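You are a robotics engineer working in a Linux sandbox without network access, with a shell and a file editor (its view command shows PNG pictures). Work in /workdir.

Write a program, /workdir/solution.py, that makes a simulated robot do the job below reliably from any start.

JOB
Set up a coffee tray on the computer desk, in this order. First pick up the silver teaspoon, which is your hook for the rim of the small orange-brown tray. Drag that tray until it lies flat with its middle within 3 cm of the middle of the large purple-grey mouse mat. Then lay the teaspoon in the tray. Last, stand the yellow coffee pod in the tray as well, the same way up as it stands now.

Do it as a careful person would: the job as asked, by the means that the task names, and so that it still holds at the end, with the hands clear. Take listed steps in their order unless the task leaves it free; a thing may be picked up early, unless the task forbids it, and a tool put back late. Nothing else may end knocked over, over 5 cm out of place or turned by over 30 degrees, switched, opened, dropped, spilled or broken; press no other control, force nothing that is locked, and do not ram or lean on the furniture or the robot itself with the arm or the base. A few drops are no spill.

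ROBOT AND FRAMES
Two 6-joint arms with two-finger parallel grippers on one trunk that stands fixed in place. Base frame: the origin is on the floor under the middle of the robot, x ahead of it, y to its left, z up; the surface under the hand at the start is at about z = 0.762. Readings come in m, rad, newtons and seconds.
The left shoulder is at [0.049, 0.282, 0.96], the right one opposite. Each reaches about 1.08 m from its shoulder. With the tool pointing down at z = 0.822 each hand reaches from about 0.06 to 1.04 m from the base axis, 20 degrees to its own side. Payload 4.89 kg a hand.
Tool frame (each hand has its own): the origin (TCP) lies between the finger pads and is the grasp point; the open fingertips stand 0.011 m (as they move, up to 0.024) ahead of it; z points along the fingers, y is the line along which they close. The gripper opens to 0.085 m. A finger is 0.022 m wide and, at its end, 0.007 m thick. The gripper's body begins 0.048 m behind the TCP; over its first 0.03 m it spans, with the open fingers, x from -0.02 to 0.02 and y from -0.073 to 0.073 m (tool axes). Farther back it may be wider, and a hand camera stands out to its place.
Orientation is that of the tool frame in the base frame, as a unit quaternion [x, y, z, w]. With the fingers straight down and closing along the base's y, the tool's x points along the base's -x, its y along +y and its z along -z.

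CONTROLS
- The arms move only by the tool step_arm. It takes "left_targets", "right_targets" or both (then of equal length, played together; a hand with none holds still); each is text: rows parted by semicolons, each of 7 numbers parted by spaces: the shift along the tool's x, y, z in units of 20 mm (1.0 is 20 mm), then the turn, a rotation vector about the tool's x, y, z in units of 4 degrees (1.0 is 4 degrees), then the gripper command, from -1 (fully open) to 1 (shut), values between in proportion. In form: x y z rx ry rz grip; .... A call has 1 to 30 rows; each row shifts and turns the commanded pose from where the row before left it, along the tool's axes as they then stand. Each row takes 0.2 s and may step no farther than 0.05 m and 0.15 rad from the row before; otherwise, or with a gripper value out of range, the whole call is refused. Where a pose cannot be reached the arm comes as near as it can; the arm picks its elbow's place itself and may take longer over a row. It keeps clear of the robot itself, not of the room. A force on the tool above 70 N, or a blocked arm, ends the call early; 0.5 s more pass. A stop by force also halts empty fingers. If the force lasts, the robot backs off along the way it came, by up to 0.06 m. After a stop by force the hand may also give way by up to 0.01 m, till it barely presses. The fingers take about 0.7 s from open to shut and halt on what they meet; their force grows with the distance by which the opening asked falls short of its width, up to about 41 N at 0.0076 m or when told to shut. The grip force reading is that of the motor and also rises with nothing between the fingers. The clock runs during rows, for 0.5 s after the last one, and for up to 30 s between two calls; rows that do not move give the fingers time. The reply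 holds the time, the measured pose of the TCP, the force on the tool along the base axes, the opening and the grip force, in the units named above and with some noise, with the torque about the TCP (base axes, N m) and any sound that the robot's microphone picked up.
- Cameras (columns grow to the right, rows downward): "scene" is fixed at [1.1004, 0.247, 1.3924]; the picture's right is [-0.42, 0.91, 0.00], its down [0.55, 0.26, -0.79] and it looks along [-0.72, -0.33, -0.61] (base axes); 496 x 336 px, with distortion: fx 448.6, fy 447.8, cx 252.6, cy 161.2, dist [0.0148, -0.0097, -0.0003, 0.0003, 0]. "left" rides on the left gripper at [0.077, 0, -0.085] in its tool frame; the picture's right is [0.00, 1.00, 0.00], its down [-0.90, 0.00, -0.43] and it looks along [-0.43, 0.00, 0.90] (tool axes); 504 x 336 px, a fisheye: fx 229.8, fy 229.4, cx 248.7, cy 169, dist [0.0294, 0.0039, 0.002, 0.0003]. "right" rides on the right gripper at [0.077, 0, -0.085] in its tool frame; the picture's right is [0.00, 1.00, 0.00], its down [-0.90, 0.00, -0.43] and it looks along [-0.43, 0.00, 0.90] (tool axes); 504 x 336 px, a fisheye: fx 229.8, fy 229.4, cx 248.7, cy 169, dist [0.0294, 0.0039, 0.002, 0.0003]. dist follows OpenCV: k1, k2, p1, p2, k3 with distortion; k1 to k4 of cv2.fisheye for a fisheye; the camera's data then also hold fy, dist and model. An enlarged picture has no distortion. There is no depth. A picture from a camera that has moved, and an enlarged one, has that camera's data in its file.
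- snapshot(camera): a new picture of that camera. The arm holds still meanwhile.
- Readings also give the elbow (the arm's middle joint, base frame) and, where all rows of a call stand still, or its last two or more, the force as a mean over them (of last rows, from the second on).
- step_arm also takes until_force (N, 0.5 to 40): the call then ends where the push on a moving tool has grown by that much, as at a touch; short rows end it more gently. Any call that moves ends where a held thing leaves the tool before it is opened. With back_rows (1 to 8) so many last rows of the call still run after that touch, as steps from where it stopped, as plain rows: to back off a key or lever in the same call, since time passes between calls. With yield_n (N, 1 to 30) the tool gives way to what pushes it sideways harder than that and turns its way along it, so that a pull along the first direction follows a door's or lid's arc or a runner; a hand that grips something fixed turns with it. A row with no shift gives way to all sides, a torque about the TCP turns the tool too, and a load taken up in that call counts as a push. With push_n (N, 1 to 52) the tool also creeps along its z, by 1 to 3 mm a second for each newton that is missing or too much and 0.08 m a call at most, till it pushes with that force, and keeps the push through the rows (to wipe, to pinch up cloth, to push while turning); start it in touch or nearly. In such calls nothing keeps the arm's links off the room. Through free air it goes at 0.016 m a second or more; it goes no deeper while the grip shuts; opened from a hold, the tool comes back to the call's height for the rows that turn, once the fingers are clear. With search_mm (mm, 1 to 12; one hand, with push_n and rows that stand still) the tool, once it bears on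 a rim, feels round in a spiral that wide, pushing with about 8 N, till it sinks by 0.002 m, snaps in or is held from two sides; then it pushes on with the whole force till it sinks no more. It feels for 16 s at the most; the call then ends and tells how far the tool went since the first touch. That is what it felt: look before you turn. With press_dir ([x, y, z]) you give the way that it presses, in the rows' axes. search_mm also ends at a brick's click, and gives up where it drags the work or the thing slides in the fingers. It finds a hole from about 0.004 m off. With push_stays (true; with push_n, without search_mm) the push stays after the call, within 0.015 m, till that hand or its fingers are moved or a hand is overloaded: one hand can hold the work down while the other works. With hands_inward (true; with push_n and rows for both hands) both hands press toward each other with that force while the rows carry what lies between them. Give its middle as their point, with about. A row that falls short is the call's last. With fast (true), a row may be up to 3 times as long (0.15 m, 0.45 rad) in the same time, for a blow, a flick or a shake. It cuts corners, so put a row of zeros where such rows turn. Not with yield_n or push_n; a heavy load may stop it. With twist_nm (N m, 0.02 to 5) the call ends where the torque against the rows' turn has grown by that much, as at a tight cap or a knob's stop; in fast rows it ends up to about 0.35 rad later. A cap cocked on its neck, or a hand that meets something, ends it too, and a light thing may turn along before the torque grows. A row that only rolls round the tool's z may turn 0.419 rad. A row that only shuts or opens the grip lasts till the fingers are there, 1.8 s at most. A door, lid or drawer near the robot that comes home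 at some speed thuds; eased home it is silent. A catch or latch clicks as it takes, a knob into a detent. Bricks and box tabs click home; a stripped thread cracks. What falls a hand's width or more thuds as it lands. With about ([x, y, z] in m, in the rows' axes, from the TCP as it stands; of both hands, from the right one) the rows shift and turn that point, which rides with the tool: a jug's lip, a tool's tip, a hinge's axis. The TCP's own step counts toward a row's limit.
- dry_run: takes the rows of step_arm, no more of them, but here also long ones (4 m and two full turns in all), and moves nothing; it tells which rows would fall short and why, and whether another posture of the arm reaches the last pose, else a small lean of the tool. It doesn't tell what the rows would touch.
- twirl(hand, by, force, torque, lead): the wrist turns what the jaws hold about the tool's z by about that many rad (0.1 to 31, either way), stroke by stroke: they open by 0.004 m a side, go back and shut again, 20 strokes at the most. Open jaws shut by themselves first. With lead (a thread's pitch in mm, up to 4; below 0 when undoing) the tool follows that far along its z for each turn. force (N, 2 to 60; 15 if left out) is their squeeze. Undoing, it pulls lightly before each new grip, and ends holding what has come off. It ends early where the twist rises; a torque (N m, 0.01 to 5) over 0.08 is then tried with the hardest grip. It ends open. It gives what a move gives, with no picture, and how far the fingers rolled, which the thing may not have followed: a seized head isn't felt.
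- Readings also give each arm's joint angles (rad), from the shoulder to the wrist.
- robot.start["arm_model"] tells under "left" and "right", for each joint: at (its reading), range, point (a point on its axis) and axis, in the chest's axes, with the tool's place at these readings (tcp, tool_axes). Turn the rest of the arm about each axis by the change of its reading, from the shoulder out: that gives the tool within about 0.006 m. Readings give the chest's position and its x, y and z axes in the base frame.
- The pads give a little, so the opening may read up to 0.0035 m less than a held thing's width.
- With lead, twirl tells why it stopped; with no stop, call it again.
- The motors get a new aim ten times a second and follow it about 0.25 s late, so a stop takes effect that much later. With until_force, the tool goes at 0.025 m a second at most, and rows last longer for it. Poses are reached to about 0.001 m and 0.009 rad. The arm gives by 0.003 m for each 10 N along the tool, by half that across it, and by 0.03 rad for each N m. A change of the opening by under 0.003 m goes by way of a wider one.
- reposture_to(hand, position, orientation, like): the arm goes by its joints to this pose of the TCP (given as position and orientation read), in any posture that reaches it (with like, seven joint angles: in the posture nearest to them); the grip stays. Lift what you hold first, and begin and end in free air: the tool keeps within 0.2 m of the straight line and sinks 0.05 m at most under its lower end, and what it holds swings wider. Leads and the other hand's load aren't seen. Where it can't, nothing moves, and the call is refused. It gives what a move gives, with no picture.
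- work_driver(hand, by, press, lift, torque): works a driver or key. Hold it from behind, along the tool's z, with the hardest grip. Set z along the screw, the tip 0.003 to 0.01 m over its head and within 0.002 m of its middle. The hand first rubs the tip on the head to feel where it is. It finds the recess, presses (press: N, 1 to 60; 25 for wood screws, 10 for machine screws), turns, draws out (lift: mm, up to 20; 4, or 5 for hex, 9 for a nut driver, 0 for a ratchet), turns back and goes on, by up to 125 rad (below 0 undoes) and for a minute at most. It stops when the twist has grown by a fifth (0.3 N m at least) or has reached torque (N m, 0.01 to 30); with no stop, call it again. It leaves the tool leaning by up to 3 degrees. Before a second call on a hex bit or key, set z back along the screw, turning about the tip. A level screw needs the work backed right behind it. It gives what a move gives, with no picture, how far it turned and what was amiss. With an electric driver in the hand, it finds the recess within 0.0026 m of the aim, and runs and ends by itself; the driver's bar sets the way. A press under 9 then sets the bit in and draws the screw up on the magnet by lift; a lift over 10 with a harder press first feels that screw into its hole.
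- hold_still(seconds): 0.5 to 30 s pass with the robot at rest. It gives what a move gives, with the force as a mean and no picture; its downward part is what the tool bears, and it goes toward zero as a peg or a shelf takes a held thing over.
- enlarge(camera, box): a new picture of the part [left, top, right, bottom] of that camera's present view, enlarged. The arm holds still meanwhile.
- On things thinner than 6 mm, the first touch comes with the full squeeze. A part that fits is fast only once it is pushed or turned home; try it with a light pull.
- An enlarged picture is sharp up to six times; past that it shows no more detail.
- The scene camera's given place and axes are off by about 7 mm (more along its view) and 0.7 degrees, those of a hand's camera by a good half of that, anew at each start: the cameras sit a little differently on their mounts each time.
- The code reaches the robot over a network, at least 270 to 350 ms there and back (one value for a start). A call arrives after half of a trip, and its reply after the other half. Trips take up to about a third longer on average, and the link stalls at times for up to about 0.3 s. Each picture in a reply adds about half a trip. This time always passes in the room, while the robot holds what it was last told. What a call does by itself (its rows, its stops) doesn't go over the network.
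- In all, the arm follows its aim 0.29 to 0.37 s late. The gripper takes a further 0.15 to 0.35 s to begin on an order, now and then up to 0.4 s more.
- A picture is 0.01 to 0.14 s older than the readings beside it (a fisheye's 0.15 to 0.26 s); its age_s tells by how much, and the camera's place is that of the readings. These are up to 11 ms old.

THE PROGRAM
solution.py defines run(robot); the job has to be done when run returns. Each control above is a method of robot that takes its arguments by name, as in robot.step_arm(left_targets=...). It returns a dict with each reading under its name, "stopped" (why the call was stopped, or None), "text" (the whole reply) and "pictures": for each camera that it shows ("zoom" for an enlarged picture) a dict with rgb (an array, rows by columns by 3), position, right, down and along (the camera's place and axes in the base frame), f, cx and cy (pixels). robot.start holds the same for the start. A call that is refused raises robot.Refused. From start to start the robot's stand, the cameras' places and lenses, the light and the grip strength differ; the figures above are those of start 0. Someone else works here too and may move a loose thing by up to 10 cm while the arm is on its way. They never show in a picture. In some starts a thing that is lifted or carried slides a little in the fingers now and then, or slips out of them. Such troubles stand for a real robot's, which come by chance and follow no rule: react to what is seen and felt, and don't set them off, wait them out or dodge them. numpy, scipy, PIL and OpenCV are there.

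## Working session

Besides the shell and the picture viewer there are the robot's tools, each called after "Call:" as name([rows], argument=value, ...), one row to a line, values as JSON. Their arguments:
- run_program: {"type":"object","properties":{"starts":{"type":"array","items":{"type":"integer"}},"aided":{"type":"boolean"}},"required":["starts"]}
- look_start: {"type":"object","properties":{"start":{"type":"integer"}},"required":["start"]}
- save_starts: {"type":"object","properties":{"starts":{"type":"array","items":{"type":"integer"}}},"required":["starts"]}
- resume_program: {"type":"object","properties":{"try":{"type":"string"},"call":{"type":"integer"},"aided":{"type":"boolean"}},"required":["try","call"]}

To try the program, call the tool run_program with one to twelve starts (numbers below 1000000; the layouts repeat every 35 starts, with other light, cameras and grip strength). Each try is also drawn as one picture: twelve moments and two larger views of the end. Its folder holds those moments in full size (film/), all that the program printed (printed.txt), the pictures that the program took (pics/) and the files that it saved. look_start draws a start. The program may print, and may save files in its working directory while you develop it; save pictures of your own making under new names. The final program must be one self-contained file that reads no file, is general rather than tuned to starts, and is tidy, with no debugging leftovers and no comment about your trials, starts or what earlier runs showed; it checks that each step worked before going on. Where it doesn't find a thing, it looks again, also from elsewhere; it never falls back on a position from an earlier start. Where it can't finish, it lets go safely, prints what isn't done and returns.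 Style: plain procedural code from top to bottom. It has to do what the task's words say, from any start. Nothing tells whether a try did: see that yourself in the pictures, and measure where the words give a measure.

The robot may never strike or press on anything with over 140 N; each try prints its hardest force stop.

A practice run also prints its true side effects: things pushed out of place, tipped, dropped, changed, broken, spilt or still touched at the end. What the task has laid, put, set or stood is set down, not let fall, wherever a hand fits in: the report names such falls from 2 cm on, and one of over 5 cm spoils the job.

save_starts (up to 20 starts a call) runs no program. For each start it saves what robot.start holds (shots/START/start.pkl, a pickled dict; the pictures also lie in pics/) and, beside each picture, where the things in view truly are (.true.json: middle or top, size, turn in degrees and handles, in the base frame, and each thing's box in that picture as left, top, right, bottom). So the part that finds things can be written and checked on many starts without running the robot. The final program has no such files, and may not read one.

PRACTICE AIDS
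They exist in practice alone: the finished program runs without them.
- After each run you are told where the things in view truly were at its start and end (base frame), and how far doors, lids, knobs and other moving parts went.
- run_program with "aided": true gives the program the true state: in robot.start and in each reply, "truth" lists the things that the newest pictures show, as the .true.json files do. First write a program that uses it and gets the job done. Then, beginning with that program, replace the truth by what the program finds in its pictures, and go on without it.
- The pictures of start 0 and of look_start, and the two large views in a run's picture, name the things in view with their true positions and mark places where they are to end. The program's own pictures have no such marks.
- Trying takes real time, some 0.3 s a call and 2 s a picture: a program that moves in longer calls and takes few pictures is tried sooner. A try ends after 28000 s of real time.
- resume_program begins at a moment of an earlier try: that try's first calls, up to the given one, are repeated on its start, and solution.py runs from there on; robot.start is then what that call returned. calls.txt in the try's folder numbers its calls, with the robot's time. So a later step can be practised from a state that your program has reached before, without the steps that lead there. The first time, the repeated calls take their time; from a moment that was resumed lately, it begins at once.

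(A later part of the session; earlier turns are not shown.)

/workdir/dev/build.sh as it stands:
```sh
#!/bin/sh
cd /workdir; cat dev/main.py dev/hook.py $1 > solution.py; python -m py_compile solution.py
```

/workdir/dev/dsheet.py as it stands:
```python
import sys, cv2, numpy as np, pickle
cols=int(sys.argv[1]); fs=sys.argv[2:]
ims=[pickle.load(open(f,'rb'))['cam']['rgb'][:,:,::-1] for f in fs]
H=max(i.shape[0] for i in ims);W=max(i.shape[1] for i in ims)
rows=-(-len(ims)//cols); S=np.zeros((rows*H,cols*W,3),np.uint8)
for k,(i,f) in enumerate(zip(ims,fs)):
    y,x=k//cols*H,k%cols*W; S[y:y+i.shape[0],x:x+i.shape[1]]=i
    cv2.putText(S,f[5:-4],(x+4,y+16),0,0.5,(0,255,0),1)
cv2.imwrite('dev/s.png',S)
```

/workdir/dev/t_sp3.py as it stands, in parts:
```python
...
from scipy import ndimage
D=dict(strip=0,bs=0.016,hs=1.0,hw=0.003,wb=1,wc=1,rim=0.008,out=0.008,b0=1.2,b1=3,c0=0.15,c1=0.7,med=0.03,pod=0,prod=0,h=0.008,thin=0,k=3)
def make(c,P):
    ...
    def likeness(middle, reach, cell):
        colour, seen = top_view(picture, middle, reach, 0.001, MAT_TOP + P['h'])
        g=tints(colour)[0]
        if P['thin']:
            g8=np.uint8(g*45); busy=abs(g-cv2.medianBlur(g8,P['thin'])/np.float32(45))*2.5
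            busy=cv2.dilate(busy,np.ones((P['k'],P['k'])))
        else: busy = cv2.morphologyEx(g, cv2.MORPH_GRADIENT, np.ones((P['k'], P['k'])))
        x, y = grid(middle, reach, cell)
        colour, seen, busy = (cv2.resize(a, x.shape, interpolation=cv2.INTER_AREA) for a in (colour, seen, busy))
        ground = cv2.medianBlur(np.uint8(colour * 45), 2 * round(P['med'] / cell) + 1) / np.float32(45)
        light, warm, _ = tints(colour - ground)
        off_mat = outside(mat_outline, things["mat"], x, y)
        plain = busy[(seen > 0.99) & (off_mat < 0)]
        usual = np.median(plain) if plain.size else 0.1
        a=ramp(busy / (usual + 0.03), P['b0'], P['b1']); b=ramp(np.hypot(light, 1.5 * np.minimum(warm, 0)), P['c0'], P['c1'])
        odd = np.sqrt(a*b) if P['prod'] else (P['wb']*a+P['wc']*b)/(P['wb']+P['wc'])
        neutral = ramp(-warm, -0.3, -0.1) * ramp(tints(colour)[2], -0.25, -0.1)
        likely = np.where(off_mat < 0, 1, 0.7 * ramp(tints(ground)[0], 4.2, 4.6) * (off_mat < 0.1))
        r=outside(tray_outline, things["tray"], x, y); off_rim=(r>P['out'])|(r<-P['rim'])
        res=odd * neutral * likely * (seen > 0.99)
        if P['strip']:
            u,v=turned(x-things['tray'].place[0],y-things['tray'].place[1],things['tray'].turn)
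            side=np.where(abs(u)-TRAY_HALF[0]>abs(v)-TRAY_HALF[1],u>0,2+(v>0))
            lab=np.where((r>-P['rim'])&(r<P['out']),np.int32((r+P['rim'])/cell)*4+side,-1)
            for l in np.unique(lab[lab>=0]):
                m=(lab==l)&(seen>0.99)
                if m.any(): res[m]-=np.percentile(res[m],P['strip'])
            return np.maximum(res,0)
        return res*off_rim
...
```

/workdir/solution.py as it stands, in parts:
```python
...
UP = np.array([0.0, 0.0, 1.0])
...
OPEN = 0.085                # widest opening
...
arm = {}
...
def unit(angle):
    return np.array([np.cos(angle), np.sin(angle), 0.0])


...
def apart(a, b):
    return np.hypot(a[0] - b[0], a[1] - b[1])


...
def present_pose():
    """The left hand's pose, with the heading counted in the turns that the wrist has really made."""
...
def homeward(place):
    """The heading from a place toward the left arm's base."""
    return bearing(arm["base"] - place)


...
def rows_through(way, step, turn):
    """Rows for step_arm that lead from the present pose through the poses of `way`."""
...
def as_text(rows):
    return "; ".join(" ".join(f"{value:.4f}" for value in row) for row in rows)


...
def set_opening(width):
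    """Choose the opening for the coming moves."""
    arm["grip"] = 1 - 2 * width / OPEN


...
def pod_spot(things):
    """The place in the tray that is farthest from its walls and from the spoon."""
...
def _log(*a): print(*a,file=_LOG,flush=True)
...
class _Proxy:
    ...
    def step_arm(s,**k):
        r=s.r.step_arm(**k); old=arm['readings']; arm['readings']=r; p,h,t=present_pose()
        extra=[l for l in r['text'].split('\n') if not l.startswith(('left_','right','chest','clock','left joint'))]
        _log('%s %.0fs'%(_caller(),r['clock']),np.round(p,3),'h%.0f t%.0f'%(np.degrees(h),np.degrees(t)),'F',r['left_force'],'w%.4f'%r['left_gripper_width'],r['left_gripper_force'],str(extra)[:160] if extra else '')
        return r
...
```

```bash
cd /workdir && grep "^stand_pod.*stopped\|^let_go.*w0.04.*stopped" runs/01[012]*/log.txt | cut -c6-110; grep -c . runs/012_start14/calls.txt; grep -n "take_pod\|stand_pod" runs/012_start14/log.txt | cut -c1-120; tail -14 runs/012_start14/calls.txt
```

```text
010_start0/log.txt:stand_pod 137s [ 0.612 -0.082  0.806] h138 t0 F [0.2, -0.1, 1.8] w0.0472 29.9 ["stoppe
010_start1/log.txt:stand_pod 121s [0.436 0.389 0.808] h173 t0 F [0.4, 0.3, -0.6] w0.0473 12.2 ["stopped i
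010_start5/log.txt:stand_pod 250s [ 0.612 -0.009  0.805] h142 t-0 F [-0.8, -1.0, 0.1] w0.0472 21.8 ["stop
011_start10/log.txt:let_go 130s [0.434 0.359 0.808] h173 t-0 F [0.2, -0.3, 0.6] w0.0471 12.9 ["stopped in
011_start10/log.txt:stand_pod 156s [0.435 0.323 0.804] h173 t-0 F [-0.1, 0.3, 0.2] w0.0467 13.5 ["stopped
011_start12/log.txt:stand_pod 147s [0.438 0.367 0.81 ] h172 t-0 F [-0.1, 1.4, 0.6] w0.0471 14.3 ["stopped
011_start15/log.txt:let_go 152s [ 0.585 -0.023  0.809] h142 t0 F [-0.2, -0.7, 0.1] w0.0471 32.1 ["stopped
011_start15/log.txt:let_go 179s [ 0.586 -0.024  0.806] h142 t0 F [-0.4, -0.4, 0.9] w0.0475 28.7 ["stopped
011_start15/log.txt:let_go 206s [ 0.586 -0.025  0.803] h142 t-0 F [0.7, -0.3, 0.8] w0.0467 32.0 ["stopped
011_start15/log.txt:stand_pod 232s [ 0.585 -0.023  0.804] h142 t-0 F [0.3, -0.2, -0.2] w0.0468 28.8 ["sto
011_start3/log.txt:stand_pod 114s [ 0.57  -0.108  0.808] h138 t0 F [1.5, 0.5, 0.7] w0.0473 31.3 ["stopped
011_start4/log.txt:stand_pod 138s [0.424 0.355 0.808] h173 t-0 F [0.3, -0.1, 0.0] w0.0471 24.9 ["stopped 
011_start6/log.txt:stand_pod 119s [ 0.612 -0.073  0.807] h138 t0 F [-0.7, -0.1, 0.8] w0.0467 36.9 ["stopp
011_start7/log.txt:stand_pod 131s [0.426 0.315 0.809] h172 t-0 F [0.6, -0.2, 0.8] w0.0469 22.5 ["stopped 
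011_start8/log.txt:stand_pod 115s [ 0.569 -0.049  0.808] h142 t0 F [-0.5, -0.6, 0.2] w0.0475 25.8 ["stopp
012_start11/log.txt:stand_pod 116s [ 0.603 -0.003  0.81 ] h142 t-0 F [-0.1, -0.3, 0.7] w0.0468 28.3 ["sto
012_start13/log.txt:stand_pod 130s [ 0.575 -0.046  0.81 ] h142 t0 F [0.2, 0.2, 0.2] w0.0472 18.8 ["stoppe
012_start14/log.txt:stand_pod 119s [0.428 0.342 0.815] h173 t-0 F [0.7, 0.5, 0.7] w0.0471 25.0 ["stopped 
012_start16/log.txt:stand_pod 254s [0.418 0.318 0.807] h172 t0 F [0.5, 0.7, 1.0] w0.0469 25.0 ["stopped i
012_start17/log.txt:stand_pod 114s [ 0.576 -0.044  0.807] h142 t0 F [-0.4, -0.1, 1.1] w0.0470 23.7 ["stop
012_start18/log.txt:stand_pod 142s [0.435 0.443 0.81 ] h174 t0 F [-0.1, -0.3, 0.7] w0.0473 17.1 ["stopped
012_start19/log.txt:stand_pod 144s [0.642 0.023 0.808] h143 t-0 F [-0.8, -1.2, 0.5] w0.0467 24.0 ["stoppe
012_start20/log.txt:stand_pod 204s [0.44  0.415 0.808] h172 t-0 F [0.4, 0.3, 0.5] w0.0468 40.7 ["stopped 
012_start9/log.txt:stand_pod 137s [ 0.573 -0.114  0.808] h138 t0 F [0.0, 0.0, 0.1] w0.0477 19.3 ["stopped
55
57:take_pod 103s [0.307 0.529 0.879] h172 t-0 F [-0.4, 0.2, 0.4] w0.0853 0.0 
59:take_pod 107s [0.304 0.534 0.804] h173 t-0 F [-0.3, 0.1, -0.1] w0.0853 0.0 
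61:take_pod 110s [0.304 0.534 0.805] h173 t-0 F [-0.3, -0.4, 0.2] w0.0471 24.7 
62:take_pod 112s [0.304 0.533 0.828] h173 t-0 F [-0.6, -0.2, 0.0] w0.0471 24.1 
63:stand_pod 115s [0.427 0.342 0.828] h173 t-0 F [0.1, 0.1, 0.0] w0.0471 24.4 
66:stand_pod 119s [0.428 0.342 0.815] h173 t-0 F [0.7, 0.5, 0.7] w0.0471 25.0 ["stopped in row 12 (left hand): the force
67:stand_pod 120s [0.428 0.343 0.815] h173 t-0 F [-1.3, -0.6, -0.6] w0.0680 0.0 
68:stand_pod 122s [0.427 0.343 0.88 ] h173 t0 F [0.1, -0.4, 0.5] w0.0680 0.1 
42 102.8 s step_arm
43 103.1 s snapshot
44 107.2 s step_arm
45 107.5 s snapshot
46 110.1 s step_arm
47 111.5 s step_arm
48 114.8 s step_arm
49 115.1 s snapshot
50 118.6 s step_arm
51 120.2 s step_arm
52 121.7 s step_arm
53 122.9 s step_arm
54 125.8 s step_arm
55 126.2 s snapshot
```

```bash
cd /workdir && grep "TRUE pod" runs/012_start14/log.txt runs/012_start16/log.txt runs/012_start19/log.txt runs/012_start20/log.txt runs/012_start11/log.txt| cut -c6-; grep -o "^stand_pod.*stopped in row [0-9]*" runs/012*/log.txt | sed 's/F .*stopped//' | cut -c6-; sed -n 58,68p runs/012_start14/log.txt | cut -c1-330
```

```text
012_start14/log.txt:      TRUE pod [0.31, 0.535, 0.784] -90.0 0 
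012_start14/log.txt:      TRUE pod [0.434, 0.342, 0.804] -89.0 1 
012_start14/log.txt:      TRUE pod [0.434, 0.342, 0.788] -89.0 0 
012_start16/log.txt:      TRUE pod [0.31, 0.535, 0.784] -90.0 0 
012_start16/log.txt:      TRUE pod [0.423, 0.321, 0.812] -89.0 1 
012_start16/log.txt:      TRUE pod [0.423, 0.317, 0.788] -89.0 0 
012_start19/log.txt:      TRUE pod [0.633, 0.195, 0.784] -135.0 0 
012_start19/log.txt:      TRUE pod [0.647, 0.017, 0.81] -137.0 1 
012_start19/log.txt:      TRUE pod [0.646, 0.02, 0.788] -137.0 0 
012_start20/log.txt:      TRUE pod [0.31, 0.535, 0.784] -90.0 0 
012_start20/log.txt:      TRUE pod [0.446, 0.41, 0.807] -90.0 2 
012_start20/log.txt:      TRUE pod [0.446, 0.414, 0.788] -89.0 0 
012_start11/log.txt:      TRUE pod [0.633, 0.195, 0.784] -135.0 0 
012_start11/log.txt:      TRUE pod [0.605, -0.006, 0.808] -136.0 0 
012_start11/log.txt:      TRUE pod [0.605, -0.004, 0.788] -136.0 0 
012_start11/log.txt:stand_pod 116s [ 0.603 -0.003  0.81 ] h142 t-0  in row 16
012_start13/log.txt:stand_pod 130s [ 0.575 -0.046  0.81 ] h142 t0  in row 15
012_start14/log.txt:stand_pod 119s [0.428 0.342 0.815] h173 t-0  in row 12
012_start16/log.txt:stand_pod 254s [0.418 0.318 0.807] h172 t0  in row 16
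012_start17/log.txt:stand_pod 114s [ 0.576 -0.044  0.807] h142 t0  in row 17
012_start18/log.txt:stand_pod 142s [0.435 0.443 0.81 ] h174 t0  in row 15
012_start19/log.txt:stand_pod 144s [0.642 0.023 0.808] h143 t-0  in row 15
012_start20/log.txt:stand_pod 204s [0.44  0.415 0.808] h172 t-0  in row 15
012_start9/log.txt:stand_pod 137s [ 0.573 -0.114  0.808] h138 t0  in row 17
   d08 pod OK [0.304 0.533] 0 s 0.87 err [-6. -2.] -0.0
take_pod 107s [0.304 0.534 0.804] h173 t-0 F [-0.3, 0.1, -0.1] w0.0853 0.0 
   d09 pod OK [0.301 0.534] 0 s 0.58 err [-9. -1.] -0.0
take_pod 110s [0.304 0.534 0.805] h173 t-0 F [-0.3, -0.4, 0.2] w0.0471 24.7 
take_pod 112s [0.304 0.533 0.828] h173 t-0 F [-0.6, -0.2, 0.0] w0.0471 24.1 
stand_pod 115s [0.427 0.342 0.828] h173 t-0 F [0.1, 0.1, 0.0] w0.0471 24.4 
      TRUE pod [0.434, 0.342, 0.804] -89.0 1 
   d10 tray OK [0.409 0.367] -93 s 1.12 err [-2. -2.] -0.1
stand_pod 119s [0.428 0.342 0.815] h173 t-0 F [0.7, 0.5, 0.7] w0.0471 25.0 ["stopped in row 12 (left hand): the force on the tool changed by as much as was asked; the commanded pose now lies on the row's line, as far along as the tool 
stand_pod 120s [0.428 0.343 0.815] h173 t-0 F [-1.3, -0.6, -0.6] w0.0680 0.0 
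stand_pod 122s [0.427 0.343 0.88 ] h173 t0 F [0.1, -0.4, 0.5] w0.0680 0.1 
```

```bash
cd /workdir && cat > dev/x_drop.py <<'E'

_take_pod=take_pod
_N=[0]
def stand_pod(robot, things):
    position, heading, _ = present_pose()
    spot = pod_spot(things)
    _N[0]+=1
    if _N[0]>5: raise SystemExit
    if apart(spot,position)<0.08: spot=things["mat"].place+0.15*unit(homeward(spot)-1)
    rows=rows_through([(spot + position[2] * UP, heading, 0.0)],0.02,0.13)
    k=max(0,len(rows)-[9,8,7,6,5][_N[0]-1]) 
    for r in rows[k:]: r[6]=1-2*0.06/OPEN
    arm["readings"]=robot.step_arm(left_targets=as_text(rows)); set_opening(0.06)
    _log('DROP',k,len(rows))
    return False
E
sh dev/build.sh dev/x_drop.py; sed -i 's/raise SystemExit/raise robot.Refused("enough")/' solution.py
```

```text
(no output)
```

Call:
run_program(starts=[11,14], aided=true)

```text
start 11: the program ran to its end; ended at 953 s after 513 calls; force stops 0; side effects: pod tipped; picture: runs/013_start11/film.png
truly, at the start (base frame, m): teaspoon middle [0.431, -0.064, 0.772], turned -45.0 degrees; pod tray middle [0.633, -0.109, 0.772], turned -135.0 degrees; mouse mat middle [0.593, 0.007, 0.763], turned -134.0 degrees; coffee pod middle [0.633, 0.195, 0.784], turned -135.0 degrees; desk lamp cord middle [0.437, -0.325, 0.842]; desk lamp middle [0.561, -0.319, 0.995], turned -135.0 degrees; desk lamp button middle [0.552, -0.353, 0.779], slid to -0.0 (shut 0.0, open 0.003); computer glass door middle [0.731, -0.323, 1.044], turned to 0.0 degrees (shut 0.0, open 100.0); number pad enter key middle [0.75, 0.225, 0.787], slid to -0.0 (shut 0.0, open 0.004); decimal point key middle [0.748, 0.252, 0.787], slid to -0.0 (shut 0.0, open 0.004); number pad three key middle [0.762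, 0.239, 0.787], slid to -0.0 (shut 0.0, open 0.004); plus key middle [0.778, 0.2, 0.787], slid to -0.0 (shut 0.0, open 0.004); number pad six key middle [0.776, 0.227, 0.787], slid to -0.0 (shut 0.0, open 0.004); number pad zero key middle [0.766, 0.273, 0.787], slid to -0.0 (shut 0.0, open 0.004); number pad two key middle [0.774, 0.254, 0.787], slid to -0.0 (shut 0.0, open 0.004); number pad nine key middle [0.791, 0.214, 0.787], slid to -0.0 (shut 0.0, open 0.004)
truly, at the end (base frame, m): teaspoon middle [0.579, 0.03, 0.776], turned -139.0 degrees; pod tray middle [0.589, 0.018, 0.772], turned -138.0 degrees; mouse mat middle [0.594, 0.007, 0.763], turned -134.0 degrees; coffee pod middle [0.617, 0.1, 0.789], turned 141.0 degrees; corner studio speaker middle [0.467, -0.741, 1.197], turned -177.0 degrees; ballpoint pen middle [0.772, -0.139, 0.838], turned -135.0 degrees; ballpoint pen middle [0.793, -0.118, 0.838], turned -135.0 degrees; desk lamp cord middle [0.437, -0.325, 0.842]; ballpoint pen middle [0.779, -0.168, 0.838], turned -135.0 degrees; ballpoint pen middle [0.8, -0.147, 0.838], turned -135.0 degrees; ballpoint pen middle [0.822, -0.125, 0.838], turned -135.0 degrees; desk lamp middle [0.561, -0.319, 0.995], turned -135.0 degrees; trinket pot lid middle [0.732, -0.223, 0.84], turned -135.0 degrees; number pad enter key middle [0.75, 0.225, 0.787], slid to -0.0 (shut 0.0, open 0.004); ballpoint pen middle [0.808, -0.176, 0.838], turned -135.0 degrees; plus key middle [0.778, 0.2, 0.787], slid to -0.0 (shut 0.0, open 0.004)
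truly, parts that move: desk lamp button slides from 0 (shut) to 3 (open) mm: -0 at the start, -0 to -0 on the way, -0 at the end; computer glass door turns from 0 (shut) to 100 (open) degrees: 0 at the start, 0 to 0 on the way, 0 at the end; number pad enter key slides from 0 (shut) to 4 (open) mm: -0 at the start, -0 to -0 on the way, -0 at the end; decimal point key slides from 0 (shut) to 4 (open) mm: -0 at the start, -0 to -0 on the way, -0 at the end; number pad three key slides from 0 (shut) to 4 (open) mm: -0 at the start, -0 to -0 on the way, -0 at the end; plus key slides from 0 (shut) to 4 (open) mm: -0 at the start, -0 to -0 on the way, -0 at the end; number pad six key slides from 0 (shut) to 4 (open) mm: -0 at the start, -0 to -0 on the way, -0 at the end; number pad zero key slides from 0 (shut) to 4 (open) mm: -0 at the start, -0 to -0 on the way, -0 at the end
Not done: stand the pod in the tray.

start 14: the program ran to its end; ended at 958 s after 545 calls; force stops 0; side effects: pod tipped; picture: runs/013_start14/film.png
truly, at the start (base frame, m): teaspoon middle [0.35, 0.21, 0.772], turned 0.0 degrees; pod tray middle [0.525, 0.32, 0.772], turned -90.0 degrees; mouse mat middle [0.415, 0.374, 0.763], turned -89.0 degrees; coffee pod middle [0.31, 0.535, 0.784], turned -90.0 degrees; desk lamp cord middle [0.539, 0.029, 0.842]; desk lamp middle [0.622, 0.121, 0.995], turned -90.0 degrees; desk lamp button middle [0.64, 0.09, 0.779], slid to -0.0 (shut 0.0, open 0.003); subtract key middle [0.428, 0.643, 0.787], slid to -0.0 (shut 0.0, open 0.004); plus key middle [0.409, 0.642, 0.787], slid to -0.0 (shut 0.0, open 0.004); multiply key middle [0.427, 0.662, 0.787], slid to -0.0 (shut 0.0, open 0.004); number pad nine key middle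 [0.408, 0.661, 0.787], slid to -0.0 (shut 0.0, open 0.004); number pad enter key middle [0.371, 0.639, 0.787], slid to -0.0 (shut 0.0, open 0.004); number pad six key middle [0.389, 0.659, 0.787], slid to -0.0 (shut 0.0, open 0.004); divide key middle [0.425, 0.681, 0.787], slid to -0.0 (shut 0.0, open 0.004); number pad three key middle [0.37, 0.658, 0.787], slid to -0.0 (shut 0.0, open 0.004); number pad eight key middle [0.406, 0.68, 0.787], slid to -0.0 (shut 0.0, open 0.004)
truly, at the end (base frame, m): teaspoon middle [0.404, 0.345, 0.776], turned 82.0 degrees; pod tray middle [0.416, 0.366, 0.772], turned -89.0 degrees; mouse mat middle [0.415, 0.375, 0.763], turned -89.0 degrees; coffee pod middle [0.379, 0.402, 0.791], turned -84.0 degrees; ballpoint pen middle [0.644, 0.397, 0.838], turned -90.0 degrees; ballpoint pen middle [0.644, 0.427, 0.838], turned -90.0 degrees; ballpoint pen middle [0.67, 0.382, 0.838], turned -90.0 degrees; ballpoint pen middle [0.67, 0.412, 0.838], turned -90.0 degrees; ballpoint pen middle [0.67, 0.442, 0.838], turned -90.0 degrees; trinket pot lid middle [0.675, 0.31, 0.84], turned -90.0 degrees; number pad enter key middle [0.371, 0.639, 0.787], slid to -0.0 (shut 0.0, open 0.004); ballpoint pen middle [0.696, 0.397, 0.838], turned -90.0 degrees; plus key middle [0.409, 0.642, 0.787], slid to -0.0 (shut 0.0, open 0.004); computer glass door middle [0.745, 0.238, 1.044], turned to 0.0 degrees (shut 0.0, open 100.0); ballpoint pen middle [0.696, 0.427, 0.838], turned -90.0 degrees; subtract key middle [0.428, 0.643, 0.787], slid to -0.0 (shut 0.0, open 0.004)
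truly, parts that move: desk lamp button slides from 0 (shut) to 3 (open) mm: -0 at the start, -0 to -0 on the way, -0 at the end; subtract key slides from 0 (shut) to 4 (open) mm: -0 at the start, -0 to -0 on the way, -0 at the end; plus key slides from 0 (shut) to 4 (open) mm: -0 at the start, -0 to -0 on the way, -0 at the end; multiply key slides from 0 (shut) to 4 (open) mm: -0 at the start, -0 to -0 on the way, -0 at the end; number pad nine key slides from 0 (shut) to 4 (open) mm: -0 at the start, -0 to -0 on the way, -0 at the end; number pad enter key slides from 0 (shut) to 4 (open) mm: -0 at the start, -0 to -0 on the way, -0 at the end; number pad six key slides from 0 (shut) to 4 (open) mm: -0 at the start, -0 to -0 on the way, -0 at the end; divide key slides from 0 (shut) to 4 (open) mm: -0 at the start, -0 to -0 on the way, -0 at the end
Not done: stand the pod in the tray.
```

```bash
cd /workdir && for r in 11 14; do echo == $r; grep -n "DROP\|TRUE pod\|pod OK\|pod NONE" runs/013_start$r/log.txt | cut -c1-90 | head -24; done; python dev/summ.py 013 | cut -c1-300; ls runs/013_start11 runs/013_start14 | grep "^d[01]" | tr '\n' ' '
```

```text
== 11
4:      TRUE pod [0.633, 0.195, 0.784] -135.0 0 
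10:   d00 pod OK [0.632 0.195] 0 s 0.74 err [-1.  0.] -0.0
52:   d07 pod OK [0.632 0.195] 0 s 0.73 err [-1.  0.] -0.0
54:   d08 pod OK [0.633 0.197] 0 s 0.88 err [0. 2.] -0.0
56:   d09 pod OK [0.632 0.198] 0 s 0.70 err [-1.  3.] -0.0
60:DROP 1 10
63:      TRUE pod [0.63, 0.147, 0.784] -138.0 0 
67:   d10 pod OK [0.629 0.148] 0 s 0.77 err [-1.  1.] -0.0
69:   d11 pod OK [0.63 0.15] 0 s 0.91 err [0. 3.] -0.0
71:   d12 pod OK [0.629 0.151] 0 s 0.68 err [-1.  4.] -0.0
75:DROP 0 8
78:      TRUE pod [0.632, 0.135, 0.784] -137.0 0 
82:   d13 pod OK [0.631 0.136] 0 s 0.77 err [-1.  1.] -0.0
84:   d14 pod OK [0.632 0.138] 0 s 0.88 err [0. 3.] -0.0
86:   d15 pod OK [0.631 0.138] 0 s 0.66 err [-1.  3.] -0.0
90:DROP 0 7
93:      TRUE pod [0.602, 0.083, 0.789] 164.0 79 
97:   d16 pod OK [0.597 0.085] 0 s 0.39 err [-5.  2.] -0.0
99:   d17 pod OK [0.6   0.087] 0 s 0.41 err [-2.  4.] -0.0
101:   d18 pod OK [0.596 0.088] 0 s 0.41 err [-6.  5.] -0.0
105:   d19 pod OK [0.598 0.09 ] 0 s 0.41 err [-6.  6.] -0.0
107:   d20 pod OK [0.597 0.09 ] 0 s 0.41 err [-7.  6.] -0.0
111:   d21 pod OK [0.597 0.091] 0 s 0.40 err [-7.  6.] -0.0
113:   d22 pod OK [0.597 0.091] 0 s 0.41 err [-7.  6.] -0.0
== 14
4:      TRUE pod [0.31, 0.535, 0.784] -90.0 0 
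10:   d00 pod OK [0.306 0.53 ] 0 s 0.78 err [-4. -5.] -0.0
51:   d10 pod OK [0.307 0.53 ] 0 s 0.80 err [-3. -5.] -0.0
112:   d19 pod OK [0.306 0.531] 0 s 0.80 err [-4. -4.] -0.0
114:   d20 pod OK [0.304 0.533] 0 s 0.90 err [-6. -2.] -0.0
116:   d21 pod OK [0.303 0.534] 0 s 0.71 err [-7. -1.] -0.0
120:DROP 2 11
123:      TRUE pod [0.341, 0.492, 0.784] -87.0 0 
127:   d22 pod OK [0.338 0.487] 0 s 0.90 err [-3. -5.] -0.0
129:   d23 pod OK [0.336 0.489] 0 s 0.86 err [-5. -3.] -0.0
131:   d24 pod OK [0.332 0.49 ] 0 s 0.59 err [-9. -2.] -0.0
135:DROP 0 8
138:      TRUE pod [0.353, 0.452, 0.799] -123.0 0 
142:   d25 pod OK [0.352 0.45 ] 0 s 0.61 err [-1. -2.] -0.0
144:   d26 pod OK [0.357 0.449] 0 s 0.53 err [ 4. -3.] -0.0
146:   d27 pod OK [0.363 0.451] 0 s 0.39 err [10. -1.] -0.0
150:DROP 0 6
154:      TRUE pod [0.372, 0.414, 0.794] -93.0 66 
158:   d28 pod OK [0.366 0.406] 0 s 0.46 err [-6. -8.] -0.0
160:   d29 pod OK [0.364 0.415] 0 s 0.45 err [-8.  1.] -0.0
162:   d30 pod OK [0.362 0.418] 0 s 0.32 err [-10.   4.] -0.0
166:   d31 pod OK [0.363 0.414] 0 s 0.44 err [-8.  0.] -0.0
168:   d32 pod OK [0.358 0.407] 0 s 0.35 err [-13.  -7.] -0.0
172:      TRUE pod [0.37, 0.413, 0.793] -88.0 62 
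013_start11 S grip P P S pod S pod S pod S pod pod pod pod pod S pod pod pod pod pod S pod pod pod pod pod S pod pod pod pod pod S pod pod pod pod pod S pod pod pod pod pod S pod pod pod pod pod S pod pod pod pod pod S pod pod pod pod pod S pod pod pod pod pod S pod pod pod pod pod S grip P S 
      off 12mm turn -4 spoon tilt 5 pod z 0.789 tilt 79 | mat 4@d27/2.07 tray 7@d140/0.83 spoon 5@d00/0.41 pod 11@d103/0.38
013_start14 S no-spoon(d02 0.01) no-spoon(d05 0.24) no-spoon(d07 0.22) grip flip@drag_tray P SLIP@drag_tray S grip SLIP@take_spoon grip P P S pod S pod S pod S pod pod pod pod pod S pod pod pod pod pod S pod pod pod pod pod S pod pod pod pod pod S pod pod pod pod pod S pod pod pod pod pod S pod pod 
      off 7mm turn 0 spoon tilt 13 pod z 0.791 tilt 72 | mat 5@d19/1.80 tray 7@d00/0.83 spoon 11@d28/0.28 pod 16@d45/0.30
d00_survey.pkl d01_take_spoon.pkl d02_take_spoon.pkl d03_drag_tray.pkl d04_drag_tray.pkl d05_drag_tray.pkl d06_drag_tray.pkl d07_survey.pkl d08_take_pod.pkl d09_take_pod.pkl d100_take_pod.pkl d101_take_pod.pkl d102_take_pod.pkl d103_take_pod.pkl d104_survey.pkl d105_take_pod.pkl d106_take_pod.pkl d107_take_pod.pkl d108_take_pod.pkl d109_take_pod.pkl d10_survey.pkl d110_take_pod.pkl d111_take_pod.pkl d112_take_pod.pkl d113_take_pod.pkl d114_take_pod.pkl d115_survey.pkl d116_take_pod.pkl d117_take_pod.pkl d118_take_pod.pkl d119_take_pod.pkl d11_take_pod.pkl d120_take_pod.pkl d121_take_pod.pkl d122_take_pod.pkl d123_take_pod.pkl d124_take_pod.pkl d125_take_pod.pkl d126_survey.pkl d127_take_pod.pkl d128_take_pod.pkl d129_take_pod.pkl d12_take_pod.pkl d130_take_pod.pkl d131_take_pod.pkl d132_take_pod.pkl d133_take_pod.pkl d134_take_pod.pkl d135_take_pod.pkl d136_take_pod.pkl d137_survey.pkl d138_take_spoon.pkl d139_take_spoon.pkl d13_survey.pkl d140_drag_tray.pkl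 d141_drag_tray.pkl d142_survey.pkl d14_take_pod.pkl d15_take_pod.pkl d16_survey.pkl d17_take_pod.pkl d18_take_pod.pkl d19_take_pod.pkl d00_survey.pkl d01_take_spoon.pkl d02_take_spoon.pkl d03_take_spoon.pkl d04_take_spoon.pkl d05_take_spoon.pkl d06_take_spoon.pkl d07_take_spoon.pkl d08_take_spoon.pkl d09_take_spoon.pkl d100_take_pod.pkl d101_take_pod.pkl d102_take_pod.pkl d103_take_pod.pkl d104_take_pod.pkl d105_take_pod.pkl d106_take_pod.pkl d107_survey.pkl d108_take_pod.pkl d109_take_pod.pkl d10_survey.pkl d110_take_pod.pkl d111_take_pod.pkl d112_take_pod.pkl d113_take_pod.pkl d114_take_pod.pkl d115_take_pod.pkl d116_take_pod.pkl d117_take_pod.pkl d118_survey.pkl d119_take_pod.pkl d11_take_spoon.pkl d120_take_pod.pkl d121_take_pod.pkl d122_take_pod.pkl d123_take_pod.pkl d124_take_pod.pkl d125_take_pod.pkl d126_take_pod.pkl d127_take_pod.pkl d128_take_pod.pkl d129_survey.pkl d12_take_spoon.pkl d130_take_pod.pkl d131_take_pod.pkl d132_take_pod.pkl d133_take_pod.pkl d134_take_pod.pkl d135_take_pod.pkl d136_take_pod.pkl d137_take_pod.pkl d138_take_pod.pkl d139_take_pod.pkl d13_take_spoon.pkl d140_survey.pkl d141_take_pod.pkl d142_take_pod.pkl d143_take_pod.pkl d144_take_pod.pkl d145_take_pod.pkl d146_take_pod.pkl d147_take_pod.pkl d148_take_pod.pkl d149_take_pod.pkl d14_take_spoon.pkl d150_take_pod.pkl d151_survey.pkl d15_drag_tray.pkl d16_drag_tray.pkl d17_drag_tray.pkl d18_drag_tray.pkl d19_survey.pkl 
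```

```bash
cd /workdir && python dev/dsheet.py 3 runs/013_start11/d16_* runs/013_start11/d17_* runs/013_start11/d18_* runs/013_start14/d25_* runs/013_start14/d28_* runs/013_start14/d29_* runs/013_start14/d03_* runs/013_start14/d05_* runs/013_start14/d07_*; sed -n 9,48p runs/013_start14/log.txt | cut -c1-120
```

```text
   d00 spoon OK [0.352 0.207] -3 s 0.48 err [ 2. -3.] -3.5
   d00 pod OK [0.306 0.53 ] 0 s 0.78 err [-4. -5.] -0.0
take_spoon 20s [0.342 0.215 0.861] h4 t-0 F [-0.1, -0.2, 0.0] w0.0349 0.2 
take_spoon 21s [0.34  0.208 0.861] h-4 t-0 F [0.3, 0.0, -0.3] w0.0349 0.0 
   d01 spoon OK [0.351 0.212] 1 s 0.61 err [1. 2.] 1.0
take_spoon 25s [0.339 0.212 0.804] h1 t0 F [-0.2, 0.0, -0.7] w0.0349 0.1 
      TRUE spoon [0.313, 0.282, 0.772] 34.0 18 
   d02 spoon NONE [0.352 0.219] -4 s 0.01 err [ 39. -63.] -38.1
take_spoon 27s [0.34  0.211 0.86 ] h1 t0 F [0.2, -0.5, -0.1] w0.0349 0.1 
   d03 spoon OK [0.319 0.288] 37 s 0.30 err [6. 6.] 2.7
take_spoon 30s [0.31  0.281 0.86 ] h36 t0 F [0.0, 0.2, 0.1] w0.0349 0.1 
   d04 spoon OK [0.314 0.289] 31 s 0.31 err [1. 7.] -2.8
take_spoon 35s [0.305 0.284 0.805] h31 t-0 F [-0.5, -0.6, -0.3] w0.0349 0.0 
   d05 spoon NONE [0.319 0.288] 27 s 0.24 err [6. 6.] -6.7
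take_spoon 37s [0.305 0.284 0.86 ] h31 t-0 F [1.0, -0.3, 0.4] w0.0349 0.1 
   d06 spoon OK [0.314 0.29 ] 32 s 0.36 err [1. 8.] -1.8
take_spoon 41s [0.305 0.284 0.804] h32 t0 F [-0.8, 0.1, 0.5] w0.0349 0.0 
   d07 spoon NONE [0.317 0.287] 28 s 0.22 err [4. 5.] -6.3
take_spoon 44s [0.304 0.284 0.86 ] h32 t-0 F [0.1, 0.2, 0.4] w0.0349 0.1 
   d08 spoon OK [0.314 0.291] 32 s 0.35 err [1. 9.] -2.0
take_spoon 48s [0.305 0.286 0.804] h32 t0 F [-0.2, 0.4, 0.6] w0.0349 0.1 
   d09 spoon OK [0.32  0.289] 26 s 0.28 err [7. 7.] -8.3
take_spoon 52s [0.304 0.285 0.788] h32 t0 F [-0.8, -0.3, -0.1] w0.0349 0.1 ["stopped in row 13 (left hand): the force on
take_spoon 53s [0.305 0.286 0.79 ] h32 t0 F [0.1, 0.6, 0.5] w0.0349 0.0 
take_spoon 55s [0.305 0.286 0.79 ] h32 t-0 F [-0.2, -0.4, 0.0] w0.0069 39.1 
take_spoon 57s [0.305 0.286 0.823] h32 t0 F [-0.3, 0.5, 0.2] w0.0069 39.4 
drag_tray 61s [0.434 0.369 0.826] h172 t0 F [-0.5, -0.6, -0.4] w0.0031 35.2 
   dry no: left hand would fall short: row 4, 5 (row 4: the arm would meet the robot's body; short by 0.047 m and 0.0 ra
   dry no: left hand would fall short: row 3, 4 (row 3: the arm would meet the robot's body; short by 0.019 m and 0.0 ra
   dry no: left hand would fall short: row 4, 5 (row 4: the arm would meet the robot's body; short by 0.033 m and 0.0 ra
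   dry no: left hand would fall short: row 3 (row 3: the arm would meet the robot's body; short by 0.01 m and 0.0 rad; a
   dry no: left hand would fall short: row 4, 5 (row 4: the arm would meet the robot's body; short by 0.057 m and 0.0 ra
   dry no: left hand would fall short: row 3, 4 (row 3: the arm would meet the robot's body; short by 0.024 m and 0.0 ra
   dry no: left hand would fall short: row 4, 5 (row 4: the arm would meet the robot's body; short by 0.013 m and 0.0 ra
   PULL [180. 210.  26.] sag 1.7 lever 0.081
drag_tray 66s [0.511 0.352 0.842] h199 t18 F [0.2, -0.8, -1.4] w0.0002 33.0 ['stopped in row 7 (left hand): the held thi
let_go 67s [0.511 0.353 0.86 ] h199 t18 F [-0.6, -0.1, 0.2] w0.0002 32.3 
survey 71s [0.386 0.376 1.062] h172 t-0 F [1.1, 0.0, 0.8] w0.0849 0.0 
      TRUE spoon [0.441, 0.383, 0.779] 164.0 8 
   d10 mat OK [0.41  0.373] -89 s 2.01 err [-5. -1.] 0 shift 0.003
```

View /workdir/dev/s.png

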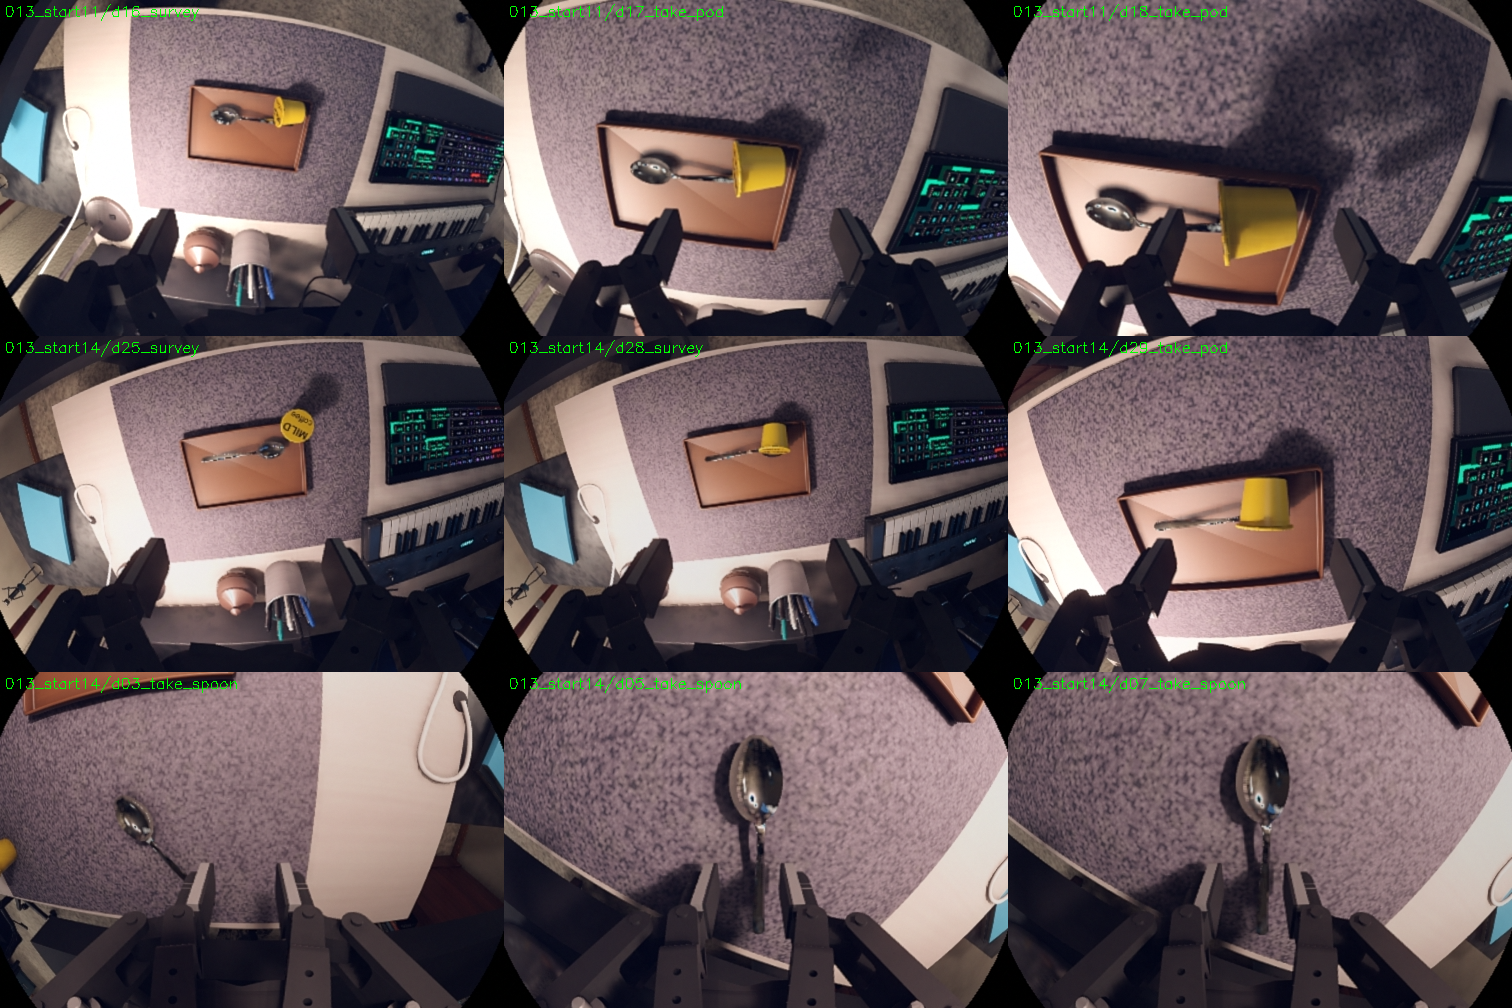

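```bash
cd /workdir && python dev/mk_sp.py 010 011 012 013 >/dev/null; python dev/t_lk.py s 013_start14/d03_ 013_start14/d04_ 013_start14/d05_ 013_start14/d07_ 013_start14/d28_ 010_start5/d07 012_start15/d60 012_start18/d00 013_start14/d11_ 013_start14/d13_
```

```text
(no output)
```

View /workdir/dev/s.png

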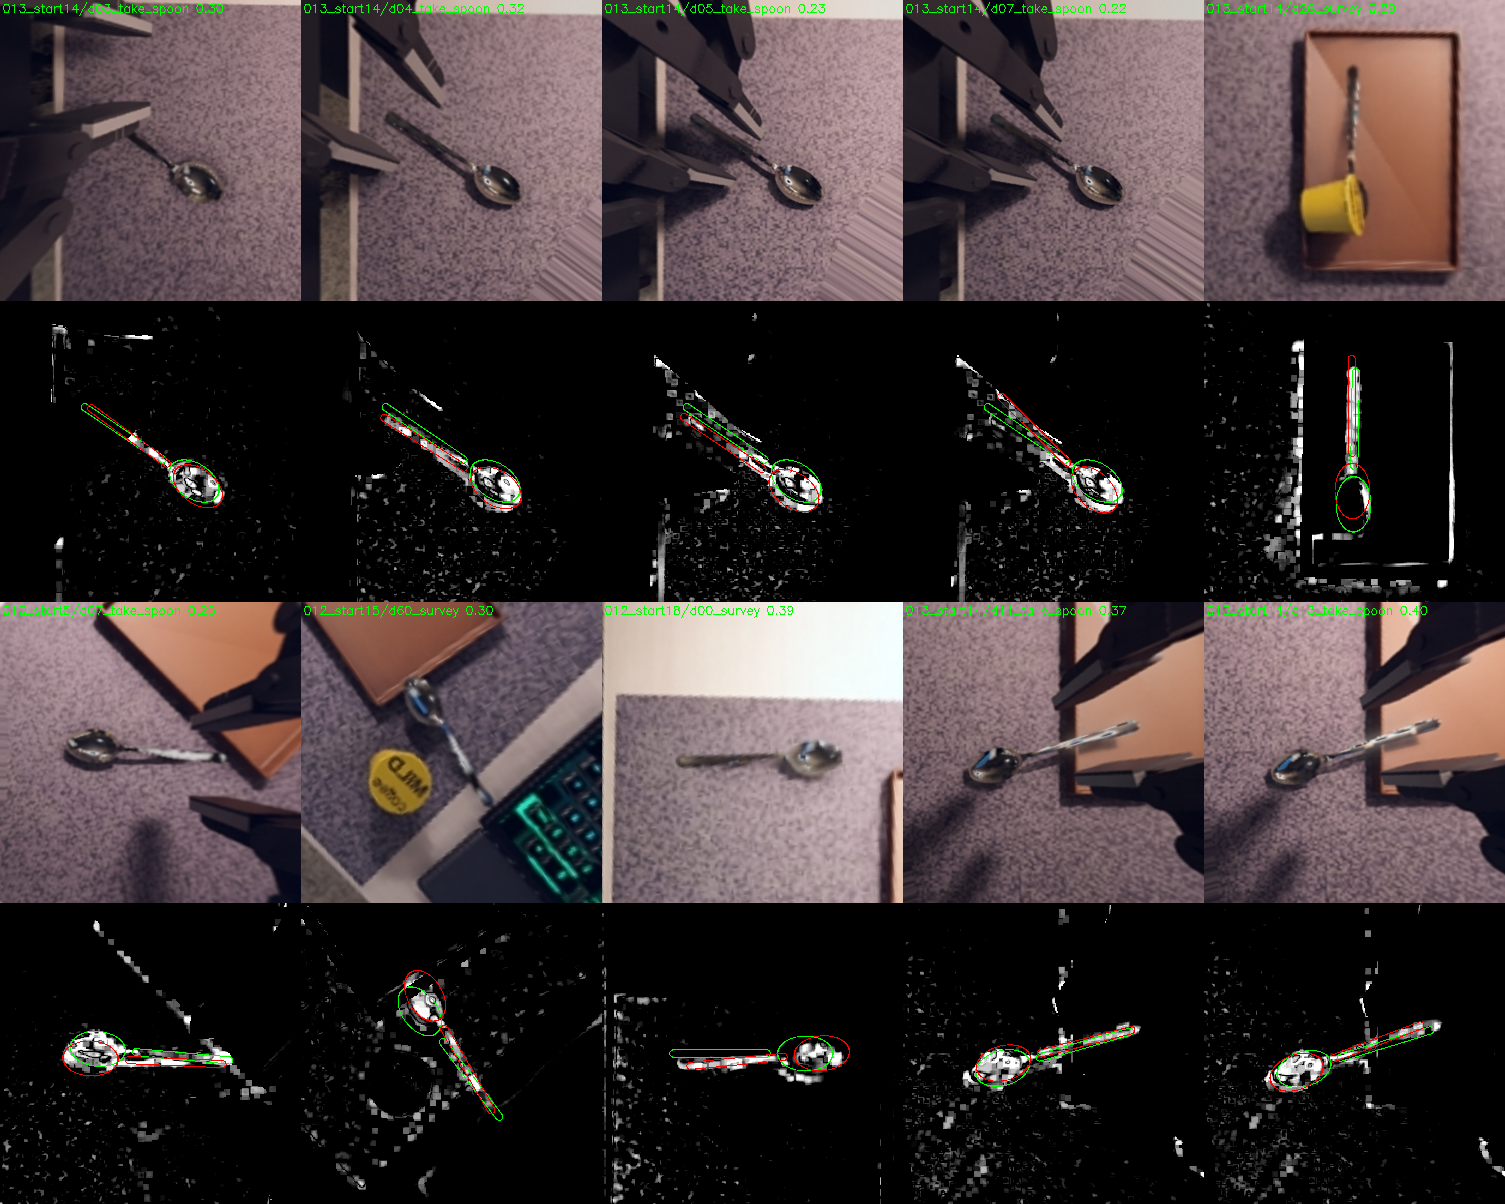

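```bash
cd /workdir && python - <<'E'
s=open('dev/t_sp3.py').read()
s=s.replace("odd = np.sqrt(a*b) if P['prod']","odd = np.sqrt((a*(1-P['fl'])+P['fl'])*b) if P['prod']").replace("D=dict(strip=0,","D=dict(fl=0,strip=0,")
s=s.replace("C=C2\n","C=[c for c in C2 if not (c['name'].startswith('013') and int(c['name'].split('/d')[1].split('_')[0])>15)]\n")
s=s.replace("bs=0.016,hs=1.0","bs=0.0096,hs=0.7").replace("rim=0.008,out=0.008","rim=0.006,out=0.004").replace("prod=0,h=0.008,thin=0,k=3","prod=1,h=0.008,thin=9,k=5")
open('dev/t_sp3.py','w').write(s)
E
timeout 578 python dev/t_sp3.py "" "thin=13" "fl=0.15" "thin=13,fl=0.1" "thin=13,k=3" "prod=0,thin=11" "b0=0.9,b1=2.6,thin=11" 
```

```text
== 178  73s
  survey along 0.9±4.4 across 3.5 (max 8) turn 2.0 | true min 0.27 p10 0.39 | false max 0.35 p90 0.32 | ratio min 1.15 p10 1.65 med 1.92 ['010_5/d31', '010_5/d27']
  hover  along -0.5±3.5 across 3.0 (max 8) turn 2.1 | true min 0.26 p10 0.39 | false max 0.38 p90 0.31 | ratio min 1.19 p10 1.65 med 2.06 ['010_5/d07_tak', '012_20/d07_tak']
  low    along -0.1±3.4 across 2.8 (max 8) turn 2.1 | true min 0.23 p10 0.37 | false max 0.38 p90 0.34 | ratio min 1.14 p10 1.42 med 1.98 ['012_15/d99_tak', '013_14/d05_tak']
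== 178 thin=13 74s
  survey along 0.4±4.7 across 3.6 (max 8) turn 1.9 | true min 0.33 p10 0.44 | false max 0.40 p90 0.34 | ratio min 1.06 p10 1.60 med 1.84 ['010_5/d31', '010_5/d27']
  hover  along -0.9±3.0 across 3.0 (max 9) turn 2.1 | true min 0.33 p10 0.46 | false max 0.40 p90 0.35 | ratio min 1.25 p10 1.48 med 2.05 ['010_5/d07_tak', '013_14/d11_tak']
  low    along -0.1±3.5 across 3.0 (max 8) turn 2.2 | true min 0.30 p10 0.40 | false max 0.37 p90 0.35 | ratio min 1.16 p10 1.38 med 1.87 ['012_15/d99_tak', '012_15/d77_tak']
== 178 fl=0.15 76s
  survey along 1.1±4.3 across 3.6 (max 7) turn 1.8 | true min 0.28 p10 0.41 | false max 0.35 p90 0.32 | ratio min 1.14 p10 1.66 med 1.92 ['010_5/d31', '012_15/d60']
  hover  along -0.8±3.1 across 3.1 (max 9) turn 2.1 | true min 0.30 p10 0.41 | false max 0.38 p90 0.32 | ratio min 1.26 p10 1.53 med 2.09 ['010_5/d07_tak', '013_14/d11_tak']
  low    along -0.1±3.4 across 2.6 (max 6) turn 2.7 | true min 0.28 p10 0.36 | false max 0.38 p90 0.33 | ratio min 1.13 p10 1.33 med 1.88 ['012_15/d99_tak', '012_13/d05_tak']
== 178 thin=13,fl=0.1 76s
  survey along 0.6±4.7 across 3.6 (max 8) turn 1.8 | true min 0.32 p10 0.44 | false max 0.37 p90 0.33 | ratio min 1.10 p10 1.60 med 1.85 ['010_5/d31', '012_15/d60']
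  hover  along -0.9±3.0 across 3.0 (max 9) turn 2.2 | true min 0.32 p10 0.46 | false max 0.40 p90 0.35 | ratio min 1.18 p10 1.49 med 2.06 ['013_14/d11_tak', '010_5/d07_tak']
  low    along 0.0±3.4 across 3.0 (max 9) turn 2.2 | true min 0.30 p10 0.38 | false max 0.37 p90 0.33 | ratio min 1.15 p10 1.23 med 1.86 ['012_15/d99_tak', '013_14/d05_tak']
== 178 thin=13,k=3 82s
  survey along 0.5±5.2 across 3.7 (max 8) turn 2.1 | true min 0.33 p10 0.43 | false max 0.40 p90 0.34 | ratio min 1.17 p10 1.58 med 1.84 ['010_5/d31', '010_5/d27']
  hover  along -0.9±3.5 across 3.0 (max 9) turn 2.1 | true min 0.34 p10 0.46 | false max 0.40 p90 0.34 | ratio min 1.21 p10 1.47 med 2.01 ['010_5/d07_tak', '013_14/d11_tak']
  low    along -0.3±3.7 across 3.1 (max 9) turn 2.3 | true min 0.30 p10 0.36 | false max 0.38 p90 0.35 | ratio min 1.16 p10 1.42 med 1.86 ['012_15/d99_tak', '012_13/d05_tak']
== 178 prod=0,thin=11 80s
  survey along 1.6±4.9 across 3.7 (max 8) turn 2.2 | true min 0.29 p10 0.43 | false max 0.36 p90 0.32 | ratio min 1.01 p10 1.59 med 1.87 ['010_5/d31', '012_15/d60']
  hover  along -1.0±3.0 across 3.1 (max 9) turn 2.0 | true min 0.32 p10 0.44 | false max 0.42 p90 0.32 | ratio min 1.15 p10 1.37 med 2.01 ['012_15/d13_tak', '010_5/d07_tak']
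  low    along 0.0±3.6 across 2.9 (max 9) turn 3.1 | true min 0.27 p10 0.34 | false max 0.38 p90 0.33 | ratio min 0.94 p10 1.21 med 1.88 ['013_14/d05_tak', '012_13/d05_tak']
== 178 b0=0.9,b1=2.6,thin=11 76s
  survey along 0.5±4.7 across 3.6 (max 8) turn 1.9 | true min 0.33 p10 0.44 | false max 0.41 p90 0.35 | ratio min 1.12 p10 1.61 med 1.86 ['010_5/d31', '012_15/d60']
  hover  along -1.0±3.1 across 3.1 (max 9) turn 2.0 | true min 0.33 p10 0.45 | false max 0.39 p90 0.34 | ratio min 1.27 p10 1.49 med 2.08 ['010_5/d07_tak', '013_14/d11_tak']
  low    along -0.0±3.6 across 3.0 (max 9) turn 2.1 | true min 0.31 p10 0.40 | false max 0.39 p90 0.33 | ratio min 1.19 p10 1.33 med 1.89 ['012_15/d99_tak', '012_15/d77_tak']
```

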